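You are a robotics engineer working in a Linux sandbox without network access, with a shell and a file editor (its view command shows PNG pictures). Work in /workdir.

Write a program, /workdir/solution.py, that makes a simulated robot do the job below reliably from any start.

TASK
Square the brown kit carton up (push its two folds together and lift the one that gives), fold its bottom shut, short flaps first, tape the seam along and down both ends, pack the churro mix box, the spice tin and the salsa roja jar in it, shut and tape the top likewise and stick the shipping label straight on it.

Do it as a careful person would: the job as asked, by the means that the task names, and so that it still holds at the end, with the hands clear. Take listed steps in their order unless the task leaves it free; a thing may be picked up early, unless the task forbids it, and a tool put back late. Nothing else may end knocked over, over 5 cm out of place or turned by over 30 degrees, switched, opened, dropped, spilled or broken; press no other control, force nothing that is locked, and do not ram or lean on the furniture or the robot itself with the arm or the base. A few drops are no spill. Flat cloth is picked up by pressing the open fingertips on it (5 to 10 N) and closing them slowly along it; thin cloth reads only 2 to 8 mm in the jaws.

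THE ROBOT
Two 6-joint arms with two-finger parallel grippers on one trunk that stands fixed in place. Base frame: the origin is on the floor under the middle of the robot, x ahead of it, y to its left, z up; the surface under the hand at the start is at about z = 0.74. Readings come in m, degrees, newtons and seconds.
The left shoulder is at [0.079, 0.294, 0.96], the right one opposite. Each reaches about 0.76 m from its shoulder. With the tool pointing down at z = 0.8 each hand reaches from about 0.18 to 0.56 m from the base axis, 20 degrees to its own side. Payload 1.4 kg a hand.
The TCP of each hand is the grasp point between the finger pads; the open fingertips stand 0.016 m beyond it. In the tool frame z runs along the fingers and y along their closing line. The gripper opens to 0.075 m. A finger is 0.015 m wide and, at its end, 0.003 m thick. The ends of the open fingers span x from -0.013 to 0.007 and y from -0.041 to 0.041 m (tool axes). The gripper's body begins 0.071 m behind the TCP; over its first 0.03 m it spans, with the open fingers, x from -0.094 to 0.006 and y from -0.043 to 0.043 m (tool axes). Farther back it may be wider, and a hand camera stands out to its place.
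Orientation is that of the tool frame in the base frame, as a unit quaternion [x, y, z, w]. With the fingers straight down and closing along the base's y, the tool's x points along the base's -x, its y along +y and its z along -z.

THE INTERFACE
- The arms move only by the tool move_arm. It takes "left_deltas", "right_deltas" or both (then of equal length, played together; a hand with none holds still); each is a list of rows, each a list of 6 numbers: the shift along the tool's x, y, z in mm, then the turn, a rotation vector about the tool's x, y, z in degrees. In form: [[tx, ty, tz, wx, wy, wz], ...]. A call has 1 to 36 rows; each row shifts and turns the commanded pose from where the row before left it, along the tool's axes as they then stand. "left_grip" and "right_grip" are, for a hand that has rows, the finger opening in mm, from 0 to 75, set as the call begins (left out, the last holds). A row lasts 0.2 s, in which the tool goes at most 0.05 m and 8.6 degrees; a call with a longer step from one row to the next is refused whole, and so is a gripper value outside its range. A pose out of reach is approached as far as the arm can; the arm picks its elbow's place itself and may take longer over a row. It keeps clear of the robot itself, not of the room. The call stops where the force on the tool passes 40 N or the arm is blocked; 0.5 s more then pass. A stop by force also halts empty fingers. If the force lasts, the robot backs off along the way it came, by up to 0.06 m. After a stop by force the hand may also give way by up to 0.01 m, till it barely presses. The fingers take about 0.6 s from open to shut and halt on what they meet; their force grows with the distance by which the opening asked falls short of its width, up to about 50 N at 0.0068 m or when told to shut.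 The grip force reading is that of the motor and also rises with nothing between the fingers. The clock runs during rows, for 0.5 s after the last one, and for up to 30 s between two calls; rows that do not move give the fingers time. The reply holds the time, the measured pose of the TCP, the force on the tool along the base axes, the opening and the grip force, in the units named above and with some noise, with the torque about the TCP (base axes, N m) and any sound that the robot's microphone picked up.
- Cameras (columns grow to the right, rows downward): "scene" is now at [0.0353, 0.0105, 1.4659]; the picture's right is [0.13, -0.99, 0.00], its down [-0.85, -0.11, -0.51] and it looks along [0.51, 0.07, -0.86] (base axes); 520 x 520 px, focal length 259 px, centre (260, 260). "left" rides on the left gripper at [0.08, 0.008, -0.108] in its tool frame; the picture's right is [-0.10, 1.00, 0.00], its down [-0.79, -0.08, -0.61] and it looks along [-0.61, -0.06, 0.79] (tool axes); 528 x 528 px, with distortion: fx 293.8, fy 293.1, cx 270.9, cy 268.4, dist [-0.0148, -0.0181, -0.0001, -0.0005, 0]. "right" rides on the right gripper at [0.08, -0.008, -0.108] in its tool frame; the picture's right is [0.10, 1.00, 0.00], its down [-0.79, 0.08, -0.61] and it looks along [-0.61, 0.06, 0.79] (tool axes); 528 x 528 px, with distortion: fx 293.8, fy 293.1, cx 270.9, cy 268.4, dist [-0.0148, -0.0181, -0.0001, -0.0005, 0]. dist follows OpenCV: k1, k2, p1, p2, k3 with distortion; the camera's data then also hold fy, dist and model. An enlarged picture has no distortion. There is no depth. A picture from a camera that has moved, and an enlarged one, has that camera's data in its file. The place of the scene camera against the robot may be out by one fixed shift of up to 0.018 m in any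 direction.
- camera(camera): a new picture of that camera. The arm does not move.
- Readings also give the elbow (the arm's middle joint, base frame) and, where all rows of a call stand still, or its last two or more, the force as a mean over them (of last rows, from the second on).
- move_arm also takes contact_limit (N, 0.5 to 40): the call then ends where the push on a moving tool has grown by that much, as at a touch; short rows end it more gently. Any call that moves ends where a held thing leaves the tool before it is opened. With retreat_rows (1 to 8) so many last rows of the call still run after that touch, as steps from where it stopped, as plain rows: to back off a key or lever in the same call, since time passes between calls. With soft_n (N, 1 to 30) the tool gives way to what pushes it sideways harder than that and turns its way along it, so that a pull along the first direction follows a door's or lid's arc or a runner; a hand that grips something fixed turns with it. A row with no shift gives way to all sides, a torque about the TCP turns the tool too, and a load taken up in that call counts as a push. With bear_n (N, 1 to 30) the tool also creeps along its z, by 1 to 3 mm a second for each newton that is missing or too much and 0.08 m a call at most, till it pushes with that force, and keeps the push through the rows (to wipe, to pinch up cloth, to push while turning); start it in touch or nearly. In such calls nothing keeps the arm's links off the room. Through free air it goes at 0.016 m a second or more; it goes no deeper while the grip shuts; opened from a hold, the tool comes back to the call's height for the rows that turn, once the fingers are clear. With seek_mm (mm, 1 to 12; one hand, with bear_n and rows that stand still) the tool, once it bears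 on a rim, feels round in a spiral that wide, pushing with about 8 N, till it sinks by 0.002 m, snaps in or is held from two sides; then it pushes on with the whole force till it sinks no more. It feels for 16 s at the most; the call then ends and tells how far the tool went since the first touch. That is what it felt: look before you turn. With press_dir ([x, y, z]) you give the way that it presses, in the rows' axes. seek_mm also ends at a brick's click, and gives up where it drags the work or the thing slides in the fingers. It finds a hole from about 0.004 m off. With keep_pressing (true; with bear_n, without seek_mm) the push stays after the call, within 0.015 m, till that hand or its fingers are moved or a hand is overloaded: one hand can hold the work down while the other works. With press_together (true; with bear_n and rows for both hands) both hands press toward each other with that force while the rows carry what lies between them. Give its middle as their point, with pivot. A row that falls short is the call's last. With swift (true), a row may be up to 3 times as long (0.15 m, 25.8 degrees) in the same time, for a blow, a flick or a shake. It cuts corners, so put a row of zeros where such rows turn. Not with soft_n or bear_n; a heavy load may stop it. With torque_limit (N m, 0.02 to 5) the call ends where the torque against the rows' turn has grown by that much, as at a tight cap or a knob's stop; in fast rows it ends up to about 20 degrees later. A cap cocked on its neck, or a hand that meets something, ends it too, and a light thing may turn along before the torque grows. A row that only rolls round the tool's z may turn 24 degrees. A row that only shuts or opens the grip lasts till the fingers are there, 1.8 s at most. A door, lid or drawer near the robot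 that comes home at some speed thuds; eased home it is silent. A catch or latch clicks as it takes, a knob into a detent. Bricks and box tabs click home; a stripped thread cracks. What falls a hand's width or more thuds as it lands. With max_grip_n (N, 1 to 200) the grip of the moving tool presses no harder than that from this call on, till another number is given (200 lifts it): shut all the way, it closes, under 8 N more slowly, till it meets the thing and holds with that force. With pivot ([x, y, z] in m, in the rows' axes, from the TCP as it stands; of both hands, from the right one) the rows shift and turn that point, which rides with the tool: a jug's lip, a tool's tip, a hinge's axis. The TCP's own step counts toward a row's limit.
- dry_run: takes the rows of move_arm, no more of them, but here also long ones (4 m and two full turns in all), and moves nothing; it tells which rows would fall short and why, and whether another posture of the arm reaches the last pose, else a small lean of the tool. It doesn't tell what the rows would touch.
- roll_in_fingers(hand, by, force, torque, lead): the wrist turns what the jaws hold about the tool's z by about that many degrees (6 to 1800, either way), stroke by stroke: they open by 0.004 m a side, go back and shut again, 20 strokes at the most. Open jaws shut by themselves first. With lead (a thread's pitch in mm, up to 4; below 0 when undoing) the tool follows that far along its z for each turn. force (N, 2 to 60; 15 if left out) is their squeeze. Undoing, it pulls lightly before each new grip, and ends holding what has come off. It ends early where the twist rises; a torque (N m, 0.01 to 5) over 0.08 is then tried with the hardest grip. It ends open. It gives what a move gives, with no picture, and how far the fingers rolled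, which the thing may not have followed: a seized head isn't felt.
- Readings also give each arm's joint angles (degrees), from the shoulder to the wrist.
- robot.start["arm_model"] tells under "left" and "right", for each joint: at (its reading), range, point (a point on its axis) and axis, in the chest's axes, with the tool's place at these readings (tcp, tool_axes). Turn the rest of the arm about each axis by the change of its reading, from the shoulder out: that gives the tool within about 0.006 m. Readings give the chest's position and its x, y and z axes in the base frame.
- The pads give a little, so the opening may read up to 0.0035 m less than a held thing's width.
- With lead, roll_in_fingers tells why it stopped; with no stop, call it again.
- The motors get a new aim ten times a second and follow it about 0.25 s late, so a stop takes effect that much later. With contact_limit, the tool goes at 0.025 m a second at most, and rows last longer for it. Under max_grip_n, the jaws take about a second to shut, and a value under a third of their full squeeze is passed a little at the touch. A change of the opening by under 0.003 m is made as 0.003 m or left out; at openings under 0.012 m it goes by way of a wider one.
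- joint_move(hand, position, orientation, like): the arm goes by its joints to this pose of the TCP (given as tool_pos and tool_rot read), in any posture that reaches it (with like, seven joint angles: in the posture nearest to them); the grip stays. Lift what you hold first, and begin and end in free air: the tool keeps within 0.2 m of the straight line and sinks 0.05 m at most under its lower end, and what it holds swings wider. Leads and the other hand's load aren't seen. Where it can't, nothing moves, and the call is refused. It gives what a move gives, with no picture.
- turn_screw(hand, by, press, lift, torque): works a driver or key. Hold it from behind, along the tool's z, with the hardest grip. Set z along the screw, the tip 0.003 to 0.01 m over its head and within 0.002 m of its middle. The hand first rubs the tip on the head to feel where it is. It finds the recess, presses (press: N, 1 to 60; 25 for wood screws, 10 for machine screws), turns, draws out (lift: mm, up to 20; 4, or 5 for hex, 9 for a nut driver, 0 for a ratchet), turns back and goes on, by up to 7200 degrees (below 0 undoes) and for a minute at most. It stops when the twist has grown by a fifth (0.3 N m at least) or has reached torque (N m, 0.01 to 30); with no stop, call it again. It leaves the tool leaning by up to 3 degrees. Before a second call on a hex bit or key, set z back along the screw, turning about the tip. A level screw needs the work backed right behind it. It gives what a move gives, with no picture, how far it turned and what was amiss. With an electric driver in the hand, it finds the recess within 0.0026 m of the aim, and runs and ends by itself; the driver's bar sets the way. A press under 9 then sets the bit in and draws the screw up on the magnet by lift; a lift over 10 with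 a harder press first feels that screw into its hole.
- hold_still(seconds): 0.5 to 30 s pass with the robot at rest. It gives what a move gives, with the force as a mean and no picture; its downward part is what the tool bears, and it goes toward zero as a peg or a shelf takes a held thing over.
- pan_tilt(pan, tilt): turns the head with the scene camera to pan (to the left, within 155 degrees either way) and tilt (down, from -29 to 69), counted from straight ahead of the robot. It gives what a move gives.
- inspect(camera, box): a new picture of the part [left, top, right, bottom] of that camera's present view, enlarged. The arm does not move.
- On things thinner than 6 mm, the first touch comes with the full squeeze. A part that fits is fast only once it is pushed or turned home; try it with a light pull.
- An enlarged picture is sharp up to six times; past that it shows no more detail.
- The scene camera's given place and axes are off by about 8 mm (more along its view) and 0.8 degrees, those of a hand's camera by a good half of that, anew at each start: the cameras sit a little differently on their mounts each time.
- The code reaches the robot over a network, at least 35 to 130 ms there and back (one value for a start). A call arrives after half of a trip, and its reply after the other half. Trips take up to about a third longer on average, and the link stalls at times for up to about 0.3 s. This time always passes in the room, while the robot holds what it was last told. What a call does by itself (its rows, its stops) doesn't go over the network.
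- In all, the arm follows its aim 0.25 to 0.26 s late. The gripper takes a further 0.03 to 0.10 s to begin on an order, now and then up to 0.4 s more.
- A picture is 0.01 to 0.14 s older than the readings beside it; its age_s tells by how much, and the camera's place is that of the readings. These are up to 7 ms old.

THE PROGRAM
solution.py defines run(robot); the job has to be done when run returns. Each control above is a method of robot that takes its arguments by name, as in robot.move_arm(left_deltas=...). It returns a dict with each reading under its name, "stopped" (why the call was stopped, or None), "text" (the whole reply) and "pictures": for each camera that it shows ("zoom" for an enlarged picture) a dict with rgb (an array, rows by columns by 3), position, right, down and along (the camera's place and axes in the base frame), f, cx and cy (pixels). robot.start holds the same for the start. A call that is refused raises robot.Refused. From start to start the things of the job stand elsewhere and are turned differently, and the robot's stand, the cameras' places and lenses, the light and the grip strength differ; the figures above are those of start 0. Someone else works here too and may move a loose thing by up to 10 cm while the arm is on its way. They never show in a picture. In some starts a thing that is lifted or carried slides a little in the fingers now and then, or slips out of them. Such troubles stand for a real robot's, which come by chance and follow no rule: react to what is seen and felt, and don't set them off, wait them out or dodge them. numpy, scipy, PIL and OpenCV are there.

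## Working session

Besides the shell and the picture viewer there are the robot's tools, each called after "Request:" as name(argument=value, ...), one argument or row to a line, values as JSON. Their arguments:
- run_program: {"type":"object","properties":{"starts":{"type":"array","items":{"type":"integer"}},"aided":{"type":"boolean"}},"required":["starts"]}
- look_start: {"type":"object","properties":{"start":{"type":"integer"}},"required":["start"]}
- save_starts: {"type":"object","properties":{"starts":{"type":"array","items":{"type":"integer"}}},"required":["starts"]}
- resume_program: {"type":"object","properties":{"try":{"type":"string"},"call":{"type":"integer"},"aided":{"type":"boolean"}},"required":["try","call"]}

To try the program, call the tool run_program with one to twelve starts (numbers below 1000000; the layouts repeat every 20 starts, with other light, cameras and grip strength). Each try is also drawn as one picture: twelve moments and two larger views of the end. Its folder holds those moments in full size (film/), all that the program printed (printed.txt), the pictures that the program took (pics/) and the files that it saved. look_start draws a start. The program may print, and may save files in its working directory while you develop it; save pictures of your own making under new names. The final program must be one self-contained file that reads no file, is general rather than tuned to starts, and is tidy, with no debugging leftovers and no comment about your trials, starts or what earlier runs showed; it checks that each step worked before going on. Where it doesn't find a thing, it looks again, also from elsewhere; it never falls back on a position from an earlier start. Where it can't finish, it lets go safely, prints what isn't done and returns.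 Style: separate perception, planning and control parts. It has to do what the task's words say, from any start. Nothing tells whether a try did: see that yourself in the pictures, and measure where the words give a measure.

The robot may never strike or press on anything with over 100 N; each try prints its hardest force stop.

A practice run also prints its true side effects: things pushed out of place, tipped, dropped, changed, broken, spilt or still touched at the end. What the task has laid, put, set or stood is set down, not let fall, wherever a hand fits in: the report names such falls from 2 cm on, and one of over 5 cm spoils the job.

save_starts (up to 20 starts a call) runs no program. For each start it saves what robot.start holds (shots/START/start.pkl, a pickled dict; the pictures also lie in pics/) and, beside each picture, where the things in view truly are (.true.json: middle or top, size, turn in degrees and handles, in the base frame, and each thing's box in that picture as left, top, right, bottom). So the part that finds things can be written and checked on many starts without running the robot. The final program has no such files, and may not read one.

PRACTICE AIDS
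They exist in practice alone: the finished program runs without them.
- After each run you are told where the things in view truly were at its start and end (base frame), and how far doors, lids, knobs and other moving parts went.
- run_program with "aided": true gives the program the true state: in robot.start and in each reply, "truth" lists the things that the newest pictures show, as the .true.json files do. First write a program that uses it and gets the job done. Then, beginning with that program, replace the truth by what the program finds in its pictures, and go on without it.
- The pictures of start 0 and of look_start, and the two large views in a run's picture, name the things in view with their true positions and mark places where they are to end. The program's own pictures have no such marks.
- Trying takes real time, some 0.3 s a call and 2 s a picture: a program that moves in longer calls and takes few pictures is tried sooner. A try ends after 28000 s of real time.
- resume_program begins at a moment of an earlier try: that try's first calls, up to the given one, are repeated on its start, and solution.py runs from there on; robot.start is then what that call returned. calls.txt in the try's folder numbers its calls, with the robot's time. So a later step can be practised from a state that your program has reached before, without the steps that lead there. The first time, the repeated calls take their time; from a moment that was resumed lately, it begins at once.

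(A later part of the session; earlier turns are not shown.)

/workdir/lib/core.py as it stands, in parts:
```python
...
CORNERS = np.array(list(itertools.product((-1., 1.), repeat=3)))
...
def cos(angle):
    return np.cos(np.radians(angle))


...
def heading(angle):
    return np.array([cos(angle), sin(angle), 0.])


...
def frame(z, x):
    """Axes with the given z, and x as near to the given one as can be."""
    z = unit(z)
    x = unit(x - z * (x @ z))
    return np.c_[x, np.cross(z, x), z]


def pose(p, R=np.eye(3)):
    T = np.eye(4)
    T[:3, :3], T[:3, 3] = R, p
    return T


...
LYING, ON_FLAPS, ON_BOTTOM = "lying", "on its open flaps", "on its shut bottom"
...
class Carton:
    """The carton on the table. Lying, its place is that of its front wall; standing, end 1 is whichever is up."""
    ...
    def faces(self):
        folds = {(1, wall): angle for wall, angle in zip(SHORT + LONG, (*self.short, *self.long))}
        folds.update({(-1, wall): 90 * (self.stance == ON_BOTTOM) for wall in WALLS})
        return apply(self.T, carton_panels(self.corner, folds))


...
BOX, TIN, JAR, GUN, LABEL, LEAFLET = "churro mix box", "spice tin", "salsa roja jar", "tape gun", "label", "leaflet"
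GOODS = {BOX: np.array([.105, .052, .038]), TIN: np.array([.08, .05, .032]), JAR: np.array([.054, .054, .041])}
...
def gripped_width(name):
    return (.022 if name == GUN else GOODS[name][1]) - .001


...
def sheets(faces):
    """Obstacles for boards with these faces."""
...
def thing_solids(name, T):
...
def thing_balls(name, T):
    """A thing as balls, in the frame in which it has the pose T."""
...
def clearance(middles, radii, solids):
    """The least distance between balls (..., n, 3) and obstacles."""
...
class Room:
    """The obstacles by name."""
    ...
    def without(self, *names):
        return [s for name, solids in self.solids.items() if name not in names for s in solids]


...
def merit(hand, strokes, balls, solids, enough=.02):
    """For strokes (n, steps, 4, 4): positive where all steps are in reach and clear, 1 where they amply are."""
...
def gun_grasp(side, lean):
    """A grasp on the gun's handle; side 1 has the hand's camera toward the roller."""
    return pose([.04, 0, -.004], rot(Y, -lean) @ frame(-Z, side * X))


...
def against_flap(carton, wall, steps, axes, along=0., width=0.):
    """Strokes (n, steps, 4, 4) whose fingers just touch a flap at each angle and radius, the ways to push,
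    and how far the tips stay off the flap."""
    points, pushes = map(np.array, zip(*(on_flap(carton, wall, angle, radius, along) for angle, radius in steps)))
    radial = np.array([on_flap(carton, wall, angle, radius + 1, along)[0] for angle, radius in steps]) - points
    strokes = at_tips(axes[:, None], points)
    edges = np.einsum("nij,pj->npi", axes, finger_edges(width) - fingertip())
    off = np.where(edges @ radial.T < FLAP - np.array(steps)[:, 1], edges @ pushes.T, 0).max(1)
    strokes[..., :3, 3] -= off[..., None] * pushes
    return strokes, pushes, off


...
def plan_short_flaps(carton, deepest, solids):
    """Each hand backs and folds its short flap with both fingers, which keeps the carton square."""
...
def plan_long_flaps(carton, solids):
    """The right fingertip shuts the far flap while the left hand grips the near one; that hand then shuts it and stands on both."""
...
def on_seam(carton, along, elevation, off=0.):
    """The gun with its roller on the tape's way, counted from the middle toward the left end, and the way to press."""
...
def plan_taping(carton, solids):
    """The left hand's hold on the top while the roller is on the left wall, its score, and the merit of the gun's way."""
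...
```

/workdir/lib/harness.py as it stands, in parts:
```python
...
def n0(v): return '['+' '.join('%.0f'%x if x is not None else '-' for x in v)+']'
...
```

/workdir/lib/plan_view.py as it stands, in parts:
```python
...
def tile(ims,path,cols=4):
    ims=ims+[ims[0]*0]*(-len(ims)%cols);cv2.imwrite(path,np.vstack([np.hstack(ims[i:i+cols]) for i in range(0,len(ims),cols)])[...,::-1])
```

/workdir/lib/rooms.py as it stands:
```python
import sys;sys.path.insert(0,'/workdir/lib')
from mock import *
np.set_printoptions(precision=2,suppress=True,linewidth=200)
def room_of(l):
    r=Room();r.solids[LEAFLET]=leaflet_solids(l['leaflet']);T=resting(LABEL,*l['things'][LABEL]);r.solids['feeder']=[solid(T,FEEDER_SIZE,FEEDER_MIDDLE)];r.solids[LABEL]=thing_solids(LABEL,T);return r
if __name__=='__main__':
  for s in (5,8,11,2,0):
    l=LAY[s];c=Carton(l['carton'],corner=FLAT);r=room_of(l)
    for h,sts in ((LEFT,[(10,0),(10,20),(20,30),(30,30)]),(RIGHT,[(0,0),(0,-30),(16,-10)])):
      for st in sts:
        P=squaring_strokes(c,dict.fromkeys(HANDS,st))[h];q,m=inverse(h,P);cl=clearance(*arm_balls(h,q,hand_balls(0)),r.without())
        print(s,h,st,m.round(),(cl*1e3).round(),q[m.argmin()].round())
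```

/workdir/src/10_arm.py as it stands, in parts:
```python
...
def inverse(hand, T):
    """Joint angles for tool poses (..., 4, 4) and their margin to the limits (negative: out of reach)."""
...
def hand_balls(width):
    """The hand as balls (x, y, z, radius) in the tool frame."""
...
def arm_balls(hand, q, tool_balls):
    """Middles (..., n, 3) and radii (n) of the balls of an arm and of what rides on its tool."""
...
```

View /workdir/m.png

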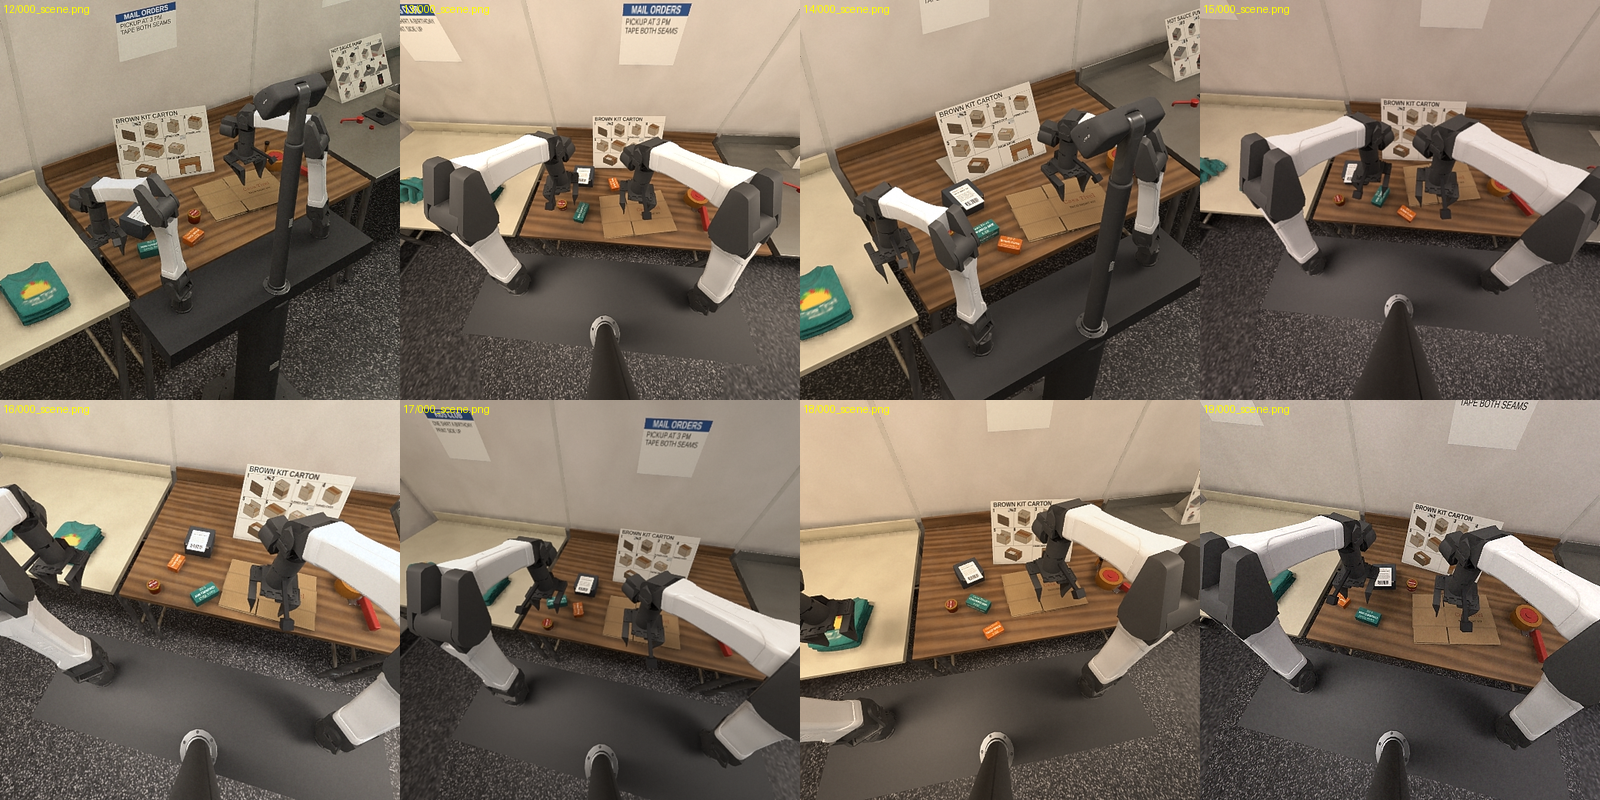

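```bash
cd /workdir && cat > /tmp/t4.py <<'E'
import sys; sys.path.insert(0,'/workdir/lib')
from harness import *
from scipy.spatial.transform import Rotation as Rn
def poses(name,V,drop):
    x,y,yaw,lean,roll,dx,pitch=V.T;n=len(V);T=np.tile(np.eye(4),(n,1,1));G=T.copy()
    T[:,:3,:3]=Rn.from_euler('ZXY',np.c_[yaw,roll,pitch],degrees=True).as_matrix();s=GOODS[name]
    T[:,:3,3]=np.c_[x,y,.0075+drop+np.abs(T[:,2,:3])@s/2]
    G[:,:3,:3]=frame(-Z,X)@Rn.from_euler('Y',lean[:,None],degrees=True).as_matrix();G[:,0,3]=dx;G[:,2,3]=s[2]/2-.02+.016*cos(lean)
    return c.ground@T,G
def score(name,V,drop,others=()):
    T,G=poses(name,V,drop);P=T@G;q,m=inverse(LEFT,P)
    mid,r=arm_balls(LEFT,q,hand_balls(GOODS[name][1]+.008));cl=clearance(mid,r,boards)
    s=GOODS[name]/2;pts=np.array([.027*heading(a)+z*Z for a in range(0,360,30) for z in(-.02,.02)]) if name==JAR else np.vstack([CORNERS*s,CORNERS*s*[0,1,1]])
    L=np.einsum('nij,pj->npi',T[:,:3,:3],pts)+T[:,None,:3,3]
    cl=np.minimum(cl,np.minimum(clearance(L,0,boards+others),clearance(mid,r,others))+.005)
    return np.minimum(cl,(m-5)/200)
rng=np.random.default_rng(0)
def opt(name,xs,ys,others):
    o=.025*(name==BOX)+.018*(name==TIN)
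    lo=np.array([xs[0],ys[0],150,-48,-22,-o,-8]);hi=np.array([xs[1],ys[1],210,10,22,o,8])
    V=rng.uniform(lo,hi,(2000,7));s=score(name,V,.004,others)
    for k in range(7):
        top=V[np.argsort(-s)[:20]];V=np.vstack([top,np.clip(top.repeat(15,0)+rng.normal(0,1,(300,7))*(hi-lo)*.15*.7**k,lo,hi)]);s=score(name,V,.004,others)
    v=V[s.argmax()];print('  ',name[:3],round(s.max()*1e3),n0(v*[1e3,1e3,1,1,1,1e3,1]),end=' |');return v
def so(name,x,y): return thing_solids(name,c.ground@pose([x,y,.0075+GOODS[name][2]/2]))
for pl in ((.44,-.1,-85),(.42,-.06,-82),(.44,-.02,-85),(.38,-.04,-82)):
 c=Carton(pl,ON_BOTTOM);F=c.faces();boards=sheets(np.concatenate([F[:4],F[5::2]]));print(pl)
 for sg in (-1,1):
  for yb,yf in ((.03,.039),(.0,.048)):
    opt(BOX,(.0,.05),(sg*yb,sg*yb),[]);o=so(BOX,.035,sg*yf);ys=sorted((-sg*.01,-sg*.045))
    v=opt(TIN,(-.03,-.012),ys,o);opt(JAR,(.05,.08),ys,o+so(TIN,v[0],v[1]));print()
E
OMP_NUM_THREADS=1 python /tmp/t4.py
```

```text
(0.44, -0.1, -85)
   chu 11 [38 -30 184 -30 21 -17 8] |   spi -3 [-29 10 182 -11 -20 18 2] |   sal 8 [51 34 195 -37 -15 0 8] |
   chu 18 [45 -0 180 -48 -0 -23 4] |   spi 0 [-18 21 163 2 -17 -13 2] |   sal 10 [53 33 183 -38 -22 0 3] |
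   chu 13 [32 30 181 -34 -22 -25 7] |   spi -3 [-30 -19 180 -12 -1 12 3] |   sal 7 [54 -33 185 -29 22 0 8] |
   chu 18 [45 0 180 -48 0 -21 4] |   spi -3 [-25 -16 176 -18 6 18 -3] |   sal 9 [54 -28 186 -30 20 0 8] |
(0.42, -0.06, -82)
   chu 11 [32 -30 183 -32 20 -25 8] |   spi 8 [-20 36 180 8 -21 -18 8] |   sal 7 [51 34 178 -25 -21 0 8] |
   chu 18 [44 -0 180 -48 0 -24 5] |   spi 11 [-14 33 179 7 -20 -18 8] |   sal 10 [56 32 182 -32 -22 0 8] |
   chu 14 [5 30 180 -8 -22 5 -8] |   spi 1 [-16 -14 210 -8 0 7 -8] |   sal 7 [52 -34 179 -26 21 0 8] |
   chu 18 [43 0 180 -46 0 -23 6] |   spi 6 [-20 -18 199 6 -6 -17 8] |   sal 10 [52 -25 174 -32 14 0 8] |
(0.44, -0.02, -85)
   chu 10 [35 -30 186 -33 20 -25 8] |   spi 8 [-12 44 150 7 -14 -18 8] |   sal 7 [55 34 180 -27 -21 0 8] |
   chu 18 [42 -0 181 -47 -0 -23 3] |   spi 11 [-13 31 180 -11 -21 -17 -8] |   sal 9 [58 29 176 -32 -22 0 7] |
   chu 14 [18 30 179 -5 -21 22 -7] |   spi 3 [-27 -24 200 6 -3 -18 8] |   sal 7 [50 -33 182 -26 20 0 7] |
   chu 18 [42 0 180 -48 -0 -25 3] |   spi 5 [-14 -18 180 3 3 -15 5] |   sal 9 [54 -27 183 -29 18 0 8] |
(0.38, -0.04, -82)
   chu 11 [38 -30 184 -34 21 -23 8] |   spi 8 [-19 36 180 7 -21 -18 8] |   sal 8 [51 32 184 -28 -19 0 8] |
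   chu 18 [44 -0 180 -48 -0 -24 5] |   spi 11 [-12 32 181 4 -22 -18 8] |   sal 10 [58 31 182 -33 -22 0 8] |
   chu 14 [14 30 180 7 -22 8 8] |   spi 4 [-14 -39 206 -9 10 -16 -5] |   sal 7 [53 -31 172 -34 17 0 8] |
   chu 18 [43 0 180 -47 -0 -25 5] |   spi 7 [-17 -32 205 4 6 -18 6] |   sal 10 [55 -30 183 -31 21 0 7] |
```

```bash
cd /workdir && cat > /tmp/w1.py <<'E'
import sys;sys.path.insert(0,'/workdir/lib')
from rooms import *
import time
sol=Room().without()
for yaw in (-95,-85,-75,-65):
  print('yaw',yaw)
  for x in (.36,.39,.42,.45,.48):
    row=''
    for y in (-.18,-.14,-.10,-.06,-.02):
        c=Carton((x,y,yaw),ON_BOTTOM);_,h,g=plan_taping(c,sol);row+=' %5.2f %5.2f |'%(max(h,-1),max(g,-1))
    print(x,row)
for p in ((.44,-.14,-85),(.42,-.06,-82),(.38,-.1,-85),(.46,-.1,-80),(.39,-.03,-80)):
    c=Carton(p,ON_BOTTOM);t=time.time();a=plan_short_flaps(c,133,sol)[2];t1=time.time();b=plan_long_flaps(c,sol)[1];print(p,a,b,t1-t,time.time()-t1)
E
OMP_NUM_THREADS=1 python /tmp/w1.py
```

```text
yaw -95
0.36   0.91 -1.00 |  0.98 -1.00 |  0.99 -1.00 |  1.00 -1.00 |  0.92 -1.00 |
0.39   0.91 -1.00 |  0.96 -1.00 |  0.98 -1.00 |  1.00 -1.00 |  0.94 -1.00 |
0.42   0.91 -1.00 |  0.93 -1.00 |  0.98 -1.00 |  1.00 -1.00 |  0.92 -1.00 |
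0.45   0.83 -1.00 |  0.91 -1.00 |  0.98 -1.00 |  0.98 -1.00 |  0.92 -1.00 |
0.48   0.75 -1.00 |  0.91 -1.00 |  0.91 -1.00 |  0.85 -1.00 |  0.86 -1.00 |
yaw -85
0.36   0.80 -1.00 |  0.43 -1.00 | -0.00 -1.00 | -1.00 -1.00 | -1.00 -1.00 |
0.39   0.83 -1.00 |  0.83 -1.00 |  0.58 -1.00 |  0.59 -1.00 |  0.51 -1.00 |
0.42   0.83 -1.00 |  0.91 -1.00 |  0.91 -1.00 |  0.97 -1.00 |  0.92 -1.00 |
0.45   0.83 -0.95 |  0.91 -1.00 |  0.91 -1.00 |  0.98 -1.00 |  0.98 -1.00 |
0.48   0.80 -0.61 |  0.91 -0.74 |  0.91 -0.84 |  0.98 -1.00 |  0.98 -1.00 |
yaw -75
0.36   0.91 -1.00 |  0.69 -1.00 | -0.15 -1.00 | -1.00 -1.00 | -1.00 -1.00 |
0.39   0.91 -1.00 |  0.76 -1.00 |  0.09 -1.00 | -1.00 -1.00 | -1.00 -1.00 |
0.42   0.83 -0.83 |  0.80 -0.93 |  0.53 -1.00 |  0.04 -1.00 | -0.27 -1.00 |
0.45   0.80 -0.47 |  0.83 -0.58 |  0.83 -0.66 |  0.61 -0.70 |  0.54 -0.71 |
0.48   0.80 -0.11 |  0.91 -0.23 |  0.91 -0.31 |  0.91 -0.36 |  0.91 -0.37 |
yaw -65
0.36   0.98 -1.00 |  0.98 -1.00 |  0.34 -1.00 | -1.00 -1.00 | -1.00 -1.00 |
0.39   0.98 -1.00 |  0.98 -0.86 |  0.78 -0.89 |  0.02 -0.89 | -1.00 -0.87 |
0.42   0.91 -1.00 |  0.98 -0.60 |  0.91 -0.52 |  0.19 -0.53 | -1.00 -0.52 |
0.45   0.91 -0.89 |  0.91 -0.38 |  0.91 -0.15 |  0.43 -0.18 | -0.22 -0.17 |
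0.48   0.91 -0.73 |  0.91 -0.17 |  0.91  0.18 |  0.75  0.18 |  0.29  0.18 |
(0.44, -0.14, -85) 0.04529238040780659 0.4174910851938346 0.18575334548950195 0.2329545021057129
(0.42, -0.06, -82) 0.04529238040781336 0.457719627586607 0.19663119316101074 0.24078893661499023
(0.38, -0.1, -85) 0.04529238040783967 0.5971917602880146 0.22091889381408691 0.30109739303588867
(0.46, -0.1, -80) 0.00823330015860857 0.3871265257260822 0.17366528511047363 0.19149518013000488
(0.39, -0.03, -80) 0.04529238040781891 0.5406845910301781 0.20180082321166992 0.25395774841308594
```

```bash
cd /workdir && cat > /tmp/w2.py <<'E'
import sys;sys.path.insert(0,'/workdir/lib')
from rooms import *
sol=Room().without()
steps = [(END + BEND, LAST_WALL, .012), (TAIL, LAST_WALL), (-TAIL, FIRST_WALL, .03), (-END, 105, .012), (0, 90),(END / 2, 45), (TAIL + .015, 65, .04)]
for st in (ON_FLAPS,ON_BOTTOM):
 for p in ((.44,-.14,-85),(.46,-.1,-70)):
  for lean in (-11,10):
    c=Carton(p,st);G=gun_grasp(1,lean);P=np.array([on_seam(c,*s)[0]@G for s in steps]);balls = np.vstack([hand_balls(gripped_width(GUN)), thing_balls(GUN, inv(G))])
    q,m=inverse(RIGHT,P);cl=clearance(*arm_balls(RIGHT,q,balls),sol);print(st,p,lean,m.round(),(cl*1e3).round())
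    if lean==-11: print(q.round())
E
OMP_NUM_THREADS=1 python /tmp/w2.py
```

```text
on its open flaps (0.44, -0.14, -85) -11 [29. 29. 13. 31. 32. 33. 20.] [ 36.  41. 124. 173. 164.  76.  63.]
[[ 69.  56.  82. -49. 143. -89.]
 [ 69.  62.  85. -58. 143. -89.]
 [-27.   2. 152. -75.  63.  28.]
 [-13. -21. 144. -45.  75.  18.]
 [ 27. -19. 143. -46. 112.  -4.]
 [ 59.  15. 119. -55. 135. -53.]
 [ 62.  28. 114. -68. 141. -38.]]
on its open flaps (0.44, -0.14, -85) 10 [12. 13. 40. 51. 53. 26. 28.] [ 32.  33. 124. 172. 167.  69.  63.]
on its open flaps (0.46, -0.1, -70) -11 [30. 22. 16. 38. 38. 35. 21.] [ 13.  16. 124. 189. 171.  72.  54.]
[[ 75.  50.  97. -57. 134. -88.]
 [ 74.  56.  99. -66. 133. -88.]
 [-18.  18. 131. -72.  57.  29.]
 [ -8.  -2. 130. -50.  65.  20.]
 [ 23. -11. 137. -47.  93.  -1.]
 [ 60.  11. 124. -53. 121. -50.]
 [ 65.  23. 121. -67. 129. -34.]]
on its open flaps (0.46, -0.1, -70) 10 [21. 21. 46. 56. 58. 38. 39.] [  5.  10. 124. 189. 172.  60.  51.]
on its shut bottom (0.44, -0.14, -85) -11 [ 29.  23. -11.  20.  20.  17.   6.] [ 37.  38.  53. 129. 117.  75.  38.]
[[ 69.  67.  80. -58. 143. -89.]
 [ 69.  74.  80. -65. 143. -89.]
 [-27.  23. 155. -99.  63.  28.]
 [-13.  -9. 155. -68.  75.  18.]
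 [ 27.  -8. 154. -68. 112.  -4.]
 [ 59.  25. 125. -71. 135. -53.]
 [ 62.  40. 116. -82. 141. -38.]]
on its shut bottom (0.44, -0.14, -85) 10 [12. 13. 31. 37. 38. 26. 28.] [ 31.  32.  53. 129. 117.  69.  38.]
on its shut bottom (0.46, -0.1, -70) -11 [22. 15. -0. 19. 21. 18.  6.] [ 15.  21.  53. 129. 117.  72.  38.]
[[ 75.  61.  94. -66. 134. -88.]
 [ 74.  69.  93. -73. 133. -88.]
 [-18.  32. 134. -88.  57.  29.]
 [ -8.   8. 139. -69.  65.  20.]
 [ 23.  -0. 147. -67.  93.  -1.]
 [ 60.  21. 130. -70. 121. -50.]
 [ 65.  35. 124. -82. 129. -34.]]
on its shut bottom (0.46, -0.1, -70) 10 [21. 21. 46. 52. 44. 38. 39.] [  9.   9.  53. 129. 117.  61.  38.]
```

```bash
cd /workdir && cat > /tmp/w3.py <<'E'
import sys;sys.path.insert(0,'/workdir/lib')
from rooms import *
sol=Room().without()
steps = [(END + BEND, LAST_WALL, .012), (TAIL, LAST_WALL), (-TAIL, FIRST_WALL, .03), (-END, 105, .012), (0, 90),(END / 2, 45), (TAIL + .015, 65, .04)]
for st in (ON_FLAPS,ON_BOTTOM):
 for yaw in (-98,-90,-82,-74):
  print(st,yaw)
  for x in (.36,.39,.42,.45,.48):
   row=''
   for lean in (-11,-2,7):
    G=gun_grasp(1,lean);balls = np.vstack([hand_balls(gripped_width(GUN)), thing_balls(GUN, inv(G))])
    for y in (-.22,-.18,-.14,-.10,-.06,-.02):
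     c=Carton((x,y,yaw),st);P=np.array([on_seam(c,*s)[0]@G for s in steps]);m=merit(RIGHT,P[None],balls,sol)[0];row+=' %2d'%(m*10) if m>0 else '  .'
    row+=' |'
   print(x,row)
E
OMP_NUM_THREADS=1 python /tmp/w3.py
```

```text
on its open flaps -98
0.36   1  .  .  .  .  . |  9  5  3  .  .  . |  1  0  .  .  .  . |
0.39   5  1  .  .  .  . | 10  8  5  .  .  . |  4  2  .  .  .  . |
0.42   8  5  2  .  .  . | 10 10  3  .  .  . |  6  5  .  .  .  . |
0.45   8  9  6  .  .  . | 10 10  .  .  .  . |  8  .  .  .  .  . |
0.48   8  9  2  .  .  . | 10 10  .  .  .  . | 10  .  .  .  .  . |
on its open flaps -90
0.36   3  3  1  .  .  . | 10  7  6  5  .  . |  4  3  2  .  .  . |
0.39   5  7  4  2  0  . | 10 10 10  8  .  . |  6  5  4  .  .  . |
0.42   6  7  9  6  .  . | 10 10 10  4  .  . |  9  8  6  .  .  . |
0.45   7  8  9 10  .  . | 10 10 10  .  .  . | 10 10  3  .  .  . |
0.48   9  9  9  7  .  . | 10 10 10  .  .  . | 10 10  .  .  .  . |
on its open flaps -82
0.36   0  .  .  .  .  . |  .  .  .  .  .  . |  .  .  .  .  .  . |
0.39   4  5  3  1  1  . |  6  5  2  1  1  . |  7  3  2  2  .  . |
0.42   6  6  7  8  8  . | 10 10  8  8  5  . | 10 10  9  7  .  . |
0.45   8  8  8  9  9  . | 10 10 10 10  .  . | 10 10 10  8  .  . |
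0.48  10 10 10 10 10  . | 10 10 10 10  .  . | 10 10 10  .  .  . |
on its open flaps -74
0.36   .  .  .  .  .  . |  .  .  .  .  .  . |  .  .  .  .  .  . |
0.39   .  .  .  .  .  . |  .  .  .  .  .  . |  .  .  .  .  .  . |
0.42   0  5  2  0  .  . |  4  2  1  .  .  . |  3  1  .  .  .  . |
0.45   2  7  9  7  6  5 |  6 10  7  5  5  1 | 10  8  5  5  4  . |
0.48   3  9 10 10 10 10 |  7 10 10 10 10  . | 10 10 10 10  7  . |
on its shut bottom -98
0.36   .  .  .  .  .  . |  2  .  .  .  .  . |  1  0  .  .  .  . |
0.39   .  .  .  .  .  . |  3  .  .  .  .  . |  4  2  .  .  .  . |
0.42   .  .  .  .  .  . |  4  3  .  .  .  . |  6  5  .  .  .  . |
0.45   .  .  .  .  .  . |  5  4  .  .  .  . |  8  .  .  .  .  . |
0.48   .  .  .  .  .  . |  7  5  .  .  .  . | 10  .  .  .  .  . |
on its shut bottom -90
0.36   .  .  .  .  .  . |  3  3  .  .  .  . |  4  3  2  .  .  . |
0.39   .  .  .  .  .  . |  4  4  3  .  .  . |  6  5  4  .  .  . |
0.42   .  .  .  .  .  . |  6  5  4  .  .  . |  9  8  6  .  .  . |
0.45   .  .  .  .  .  . |  8  6  5  .  .  . | 10 10  .  .  .  . |
0.48   .  .  .  .  .  . | 10  8  7  .  .  . | 10 10  .  .  .  . |
on its shut bottom -82
0.36   .  .  .  .  .  . |  .  .  .  .  .  . |  .  .  .  .  .  . |
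0.39   .  .  .  .  .  . |  2  5  4  2  0  . |  6  5  4  1  .  . |
0.42   .  .  .  .  .  . |  4  7  6  5  0  . |  9 10  9  6  .  . |
0.45   .  .  .  .  .  . |  6  9  8  7  .  . | 10 10 10  4  .  . |
0.48   .  .  .  .  .  . |  8 10 10  9  .  . | 10 10 10  .  .  . |
on its shut bottom -74
0.36   .  .  .  .  .  . |  .  .  .  .  .  . |  .  .  .  .  .  . |
0.39   .  .  .  .  .  . |  .  .  .  .  .  . |  .  .  .  .  .  . |
0.42   .  .  .  .  .  . |  .  2  1  0  .  . |  1  1  0  0  .  . |
0.45   .  .  .  .  .  . |  .  4  8  7  4  . |  3  9  8  5  2  . |
0.48   .  .  .  .  .  . |  0  6 10 10  9  . |  5 10 10 10  2  . |
```

```bash
cd /workdir && cat tr lg; grep -h -E "travel|take/stroke|put/stroke" runs/022_start42/trace.txt runs/022_start1/trace.txt runs/022_start21/trace.txt | cut -d'|' -f1 | cut -c1-130 | awk 'NR%2==0' | head -48
```

```text
#!/bin/sh
# tr RUN START [pattern] [width]
cat /workdir/runs/*$1_*$2/trace.txt | grep -E "${3:-.}" | cut -c1-${4:-190}
#!/bin/sh
# lg RUN START [pattern] [width]
sed 's/np.float64//g; s/array//g; s/  */ /g; s/\[ /[/g; s/ \]/]/g; s/,//g; s/\. / /g; s/\.\]/]/g; s/[()]//g' /workdir/runs/*$1_start$2/log.txt | grep -E "${3:-.}" | grep -v '^ *[~^]*$' | cut -c1-${4:-170}
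5 7s body/survey/travel L lag[-2 2 1] F[0 -0 0] w75 R lag[-2 -0 4] F[-2 0 -1] w75 
11 12s body/survey/travel L lag[-0 0 -3] F[4 -2 1] w75 R lag[-1 2 0] F[-1 2 -1] w75 
17 16s body/survey/travel L lag[2 2 -1] F[3 -2 -0] w75 R lag[2 0 -3] F[0 0 1] w75 
21 31s carry/take/travel L lag[-0 -1 1] F[-4 -3 0] w75 
25 36s carry/take/stroke L lag[-1 -2 -2] F[3 3 -1] w50 
27 40s carry/put/stroke L lag[-0 -0 1] F[-2 0 -0] w50 
30 43s carry/put/stroke L lag[1 -4 -3] F[-1 1 -2] w75 
33 47s carry/take/stroke L lag[-1 -0 2] F[-5 -6 2] w75 
36 54s carry/put/travel L lag[-1 2 0] F[1 7 -2] w52 
38 56s carry/put/stroke L lag[-1 2 6] F[1 6 2] w52 
41 61s make_way/rest/travel L lag[-2 0 -1] F[-3 2 3] w75 
44 64s carry/take/stroke R lag[-1 -2 2] F[-0 -2 -0] w75 
47 68s carry/put/travel R lag[-3 0 -3] F[4 4 -4] w22 
49 70s carry/put/stroke R lag[-2 1 1] F[-3 -1 1] w22 
52 76s prepare/slide_flat/travel R lag[-2 1 4] F[0 -1 0] w75 
56 86s prepare/square/travel L lag[1 -1 -2] F[-1 -3 0] w37 R lag[2 -1 1] F[-1 -0 0] w7 
70 122s body/flaps_test/travel L lag[-1 1 -2] F[-2 -5 -3] w22 R lag[0 0 -4] F[1 0 -1] w0 
90 160s body/flaps_test/travel L lag[0 0 -1] F[-4 -5 -4] w45 
95 170s flaps_test/take/stroke R lag[1 1 3] F[-0 -1 1] w75 
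100 179s body/tape_test/travel R lag[-1 -2 2] F[-1 -0 -1] w22 
3 3s body/survey/travel L lag[0 0 -1] F[-0 -1 -2] w75 R lag[1 -1 -2] F[-0 3 -3] w75 
10 11s body/survey/travel L lag[-0 1 1] F[-7 2 -3] w75 R lag[0 1 -0] F[-1 -0 -1] w75 
16 17s body/survey/travel L lag[1 -1 -1] F[0 -1 2] w75 R lag[1 0 -1] F[2 0 1] w75 
22 31s make_way/rest/travel R lag[-0 3 -2] F[3 1 2] w75 
25 36s carry/take/stroke L lag[0 0 2] F[-0 -0 1] w75 
28 43s carry/put/travel L lag[0 2 0] F[0 -0 0] w50 
30 45s carry/put/stroke L lag[0 0 -1] F[-0 -1 -1] w50 
33 50s carry/take/travel L lag[2 -2 3] F[-2 -3 1] w75 
37 55s carry/take/stroke L lag[-0 -3 -6] F[-0 -1 -2] w54 
39 59s carry/put/stroke L lag[-1 1 8] F[0 -3 4] w54 
42 63s carry/put/stroke L lag[0 -1 -3] F[1 1 -1] w75 
44 68s carry/take/travel R lag[0 1 2] F[-3 -5 0] w75 
48 72s carry/take/stroke R lag[0 3 1] F[6 5 -4] w22 
50 75s carry/put/stroke R lag[0 2 4] F[5 5 -5] w22 
53 78s carry/put/stroke R lag[-1 -0 -4] F[3 3 -2] w75 
56 88s prepare/slide_flat/travel R lag[-0 1 -1] F[-2 -1 -4] w75 
60 96s prepare/slide_flat/travel R lag[1 2 -1] F[1 4 2] w75 
71 124s prepare/turn/travel L lag[1 0 4] F[-1 0 2] w60 R lag[1 -0 -2] F[1 1 -1] w0 
89 161s body/flaps_test/travel L lag[2 1 11] F[-0 -1 1] w0 R lag[1 -1 -3] F[1 -1 -0] w0 
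99 184s flaps_test/take/travel R lag[-1 1 2] F[5 5 0] w75 
103 188s flaps_test/take/stroke R lag[-1 2 -3] F[-4 -6 -5] w22 
117 210s body/tape_test/travel L lag[1 0 -1] F[2 3 2] w45 
7 9s body/survey/travel L lag[-2 1 3] F[-8 2 -1] w75 R lag[-0 -0 -0] F[0 1 1] w75 
13 13s body/survey/travel L lag[-1 -0 -1] F[-1 1 -1] w75 R lag[-0 2 2] F[1 0 0] w75 
19 17s body/survey/travel L lag[-2 0 4] F[-9 3 -4] w75 R lag[1 1 -0] F[1 -4 2] w75 
23 32s carry/take/travel L lag[-1 -1 -1] F[-4 -4 -1] w75 
27 37s carry/take/stroke L lag[-2 -2 -3] F[0 -0 -1] w50 
29 41s carry/put/stroke L lag[-1 0 3] F[0 -1 0] w50 
```

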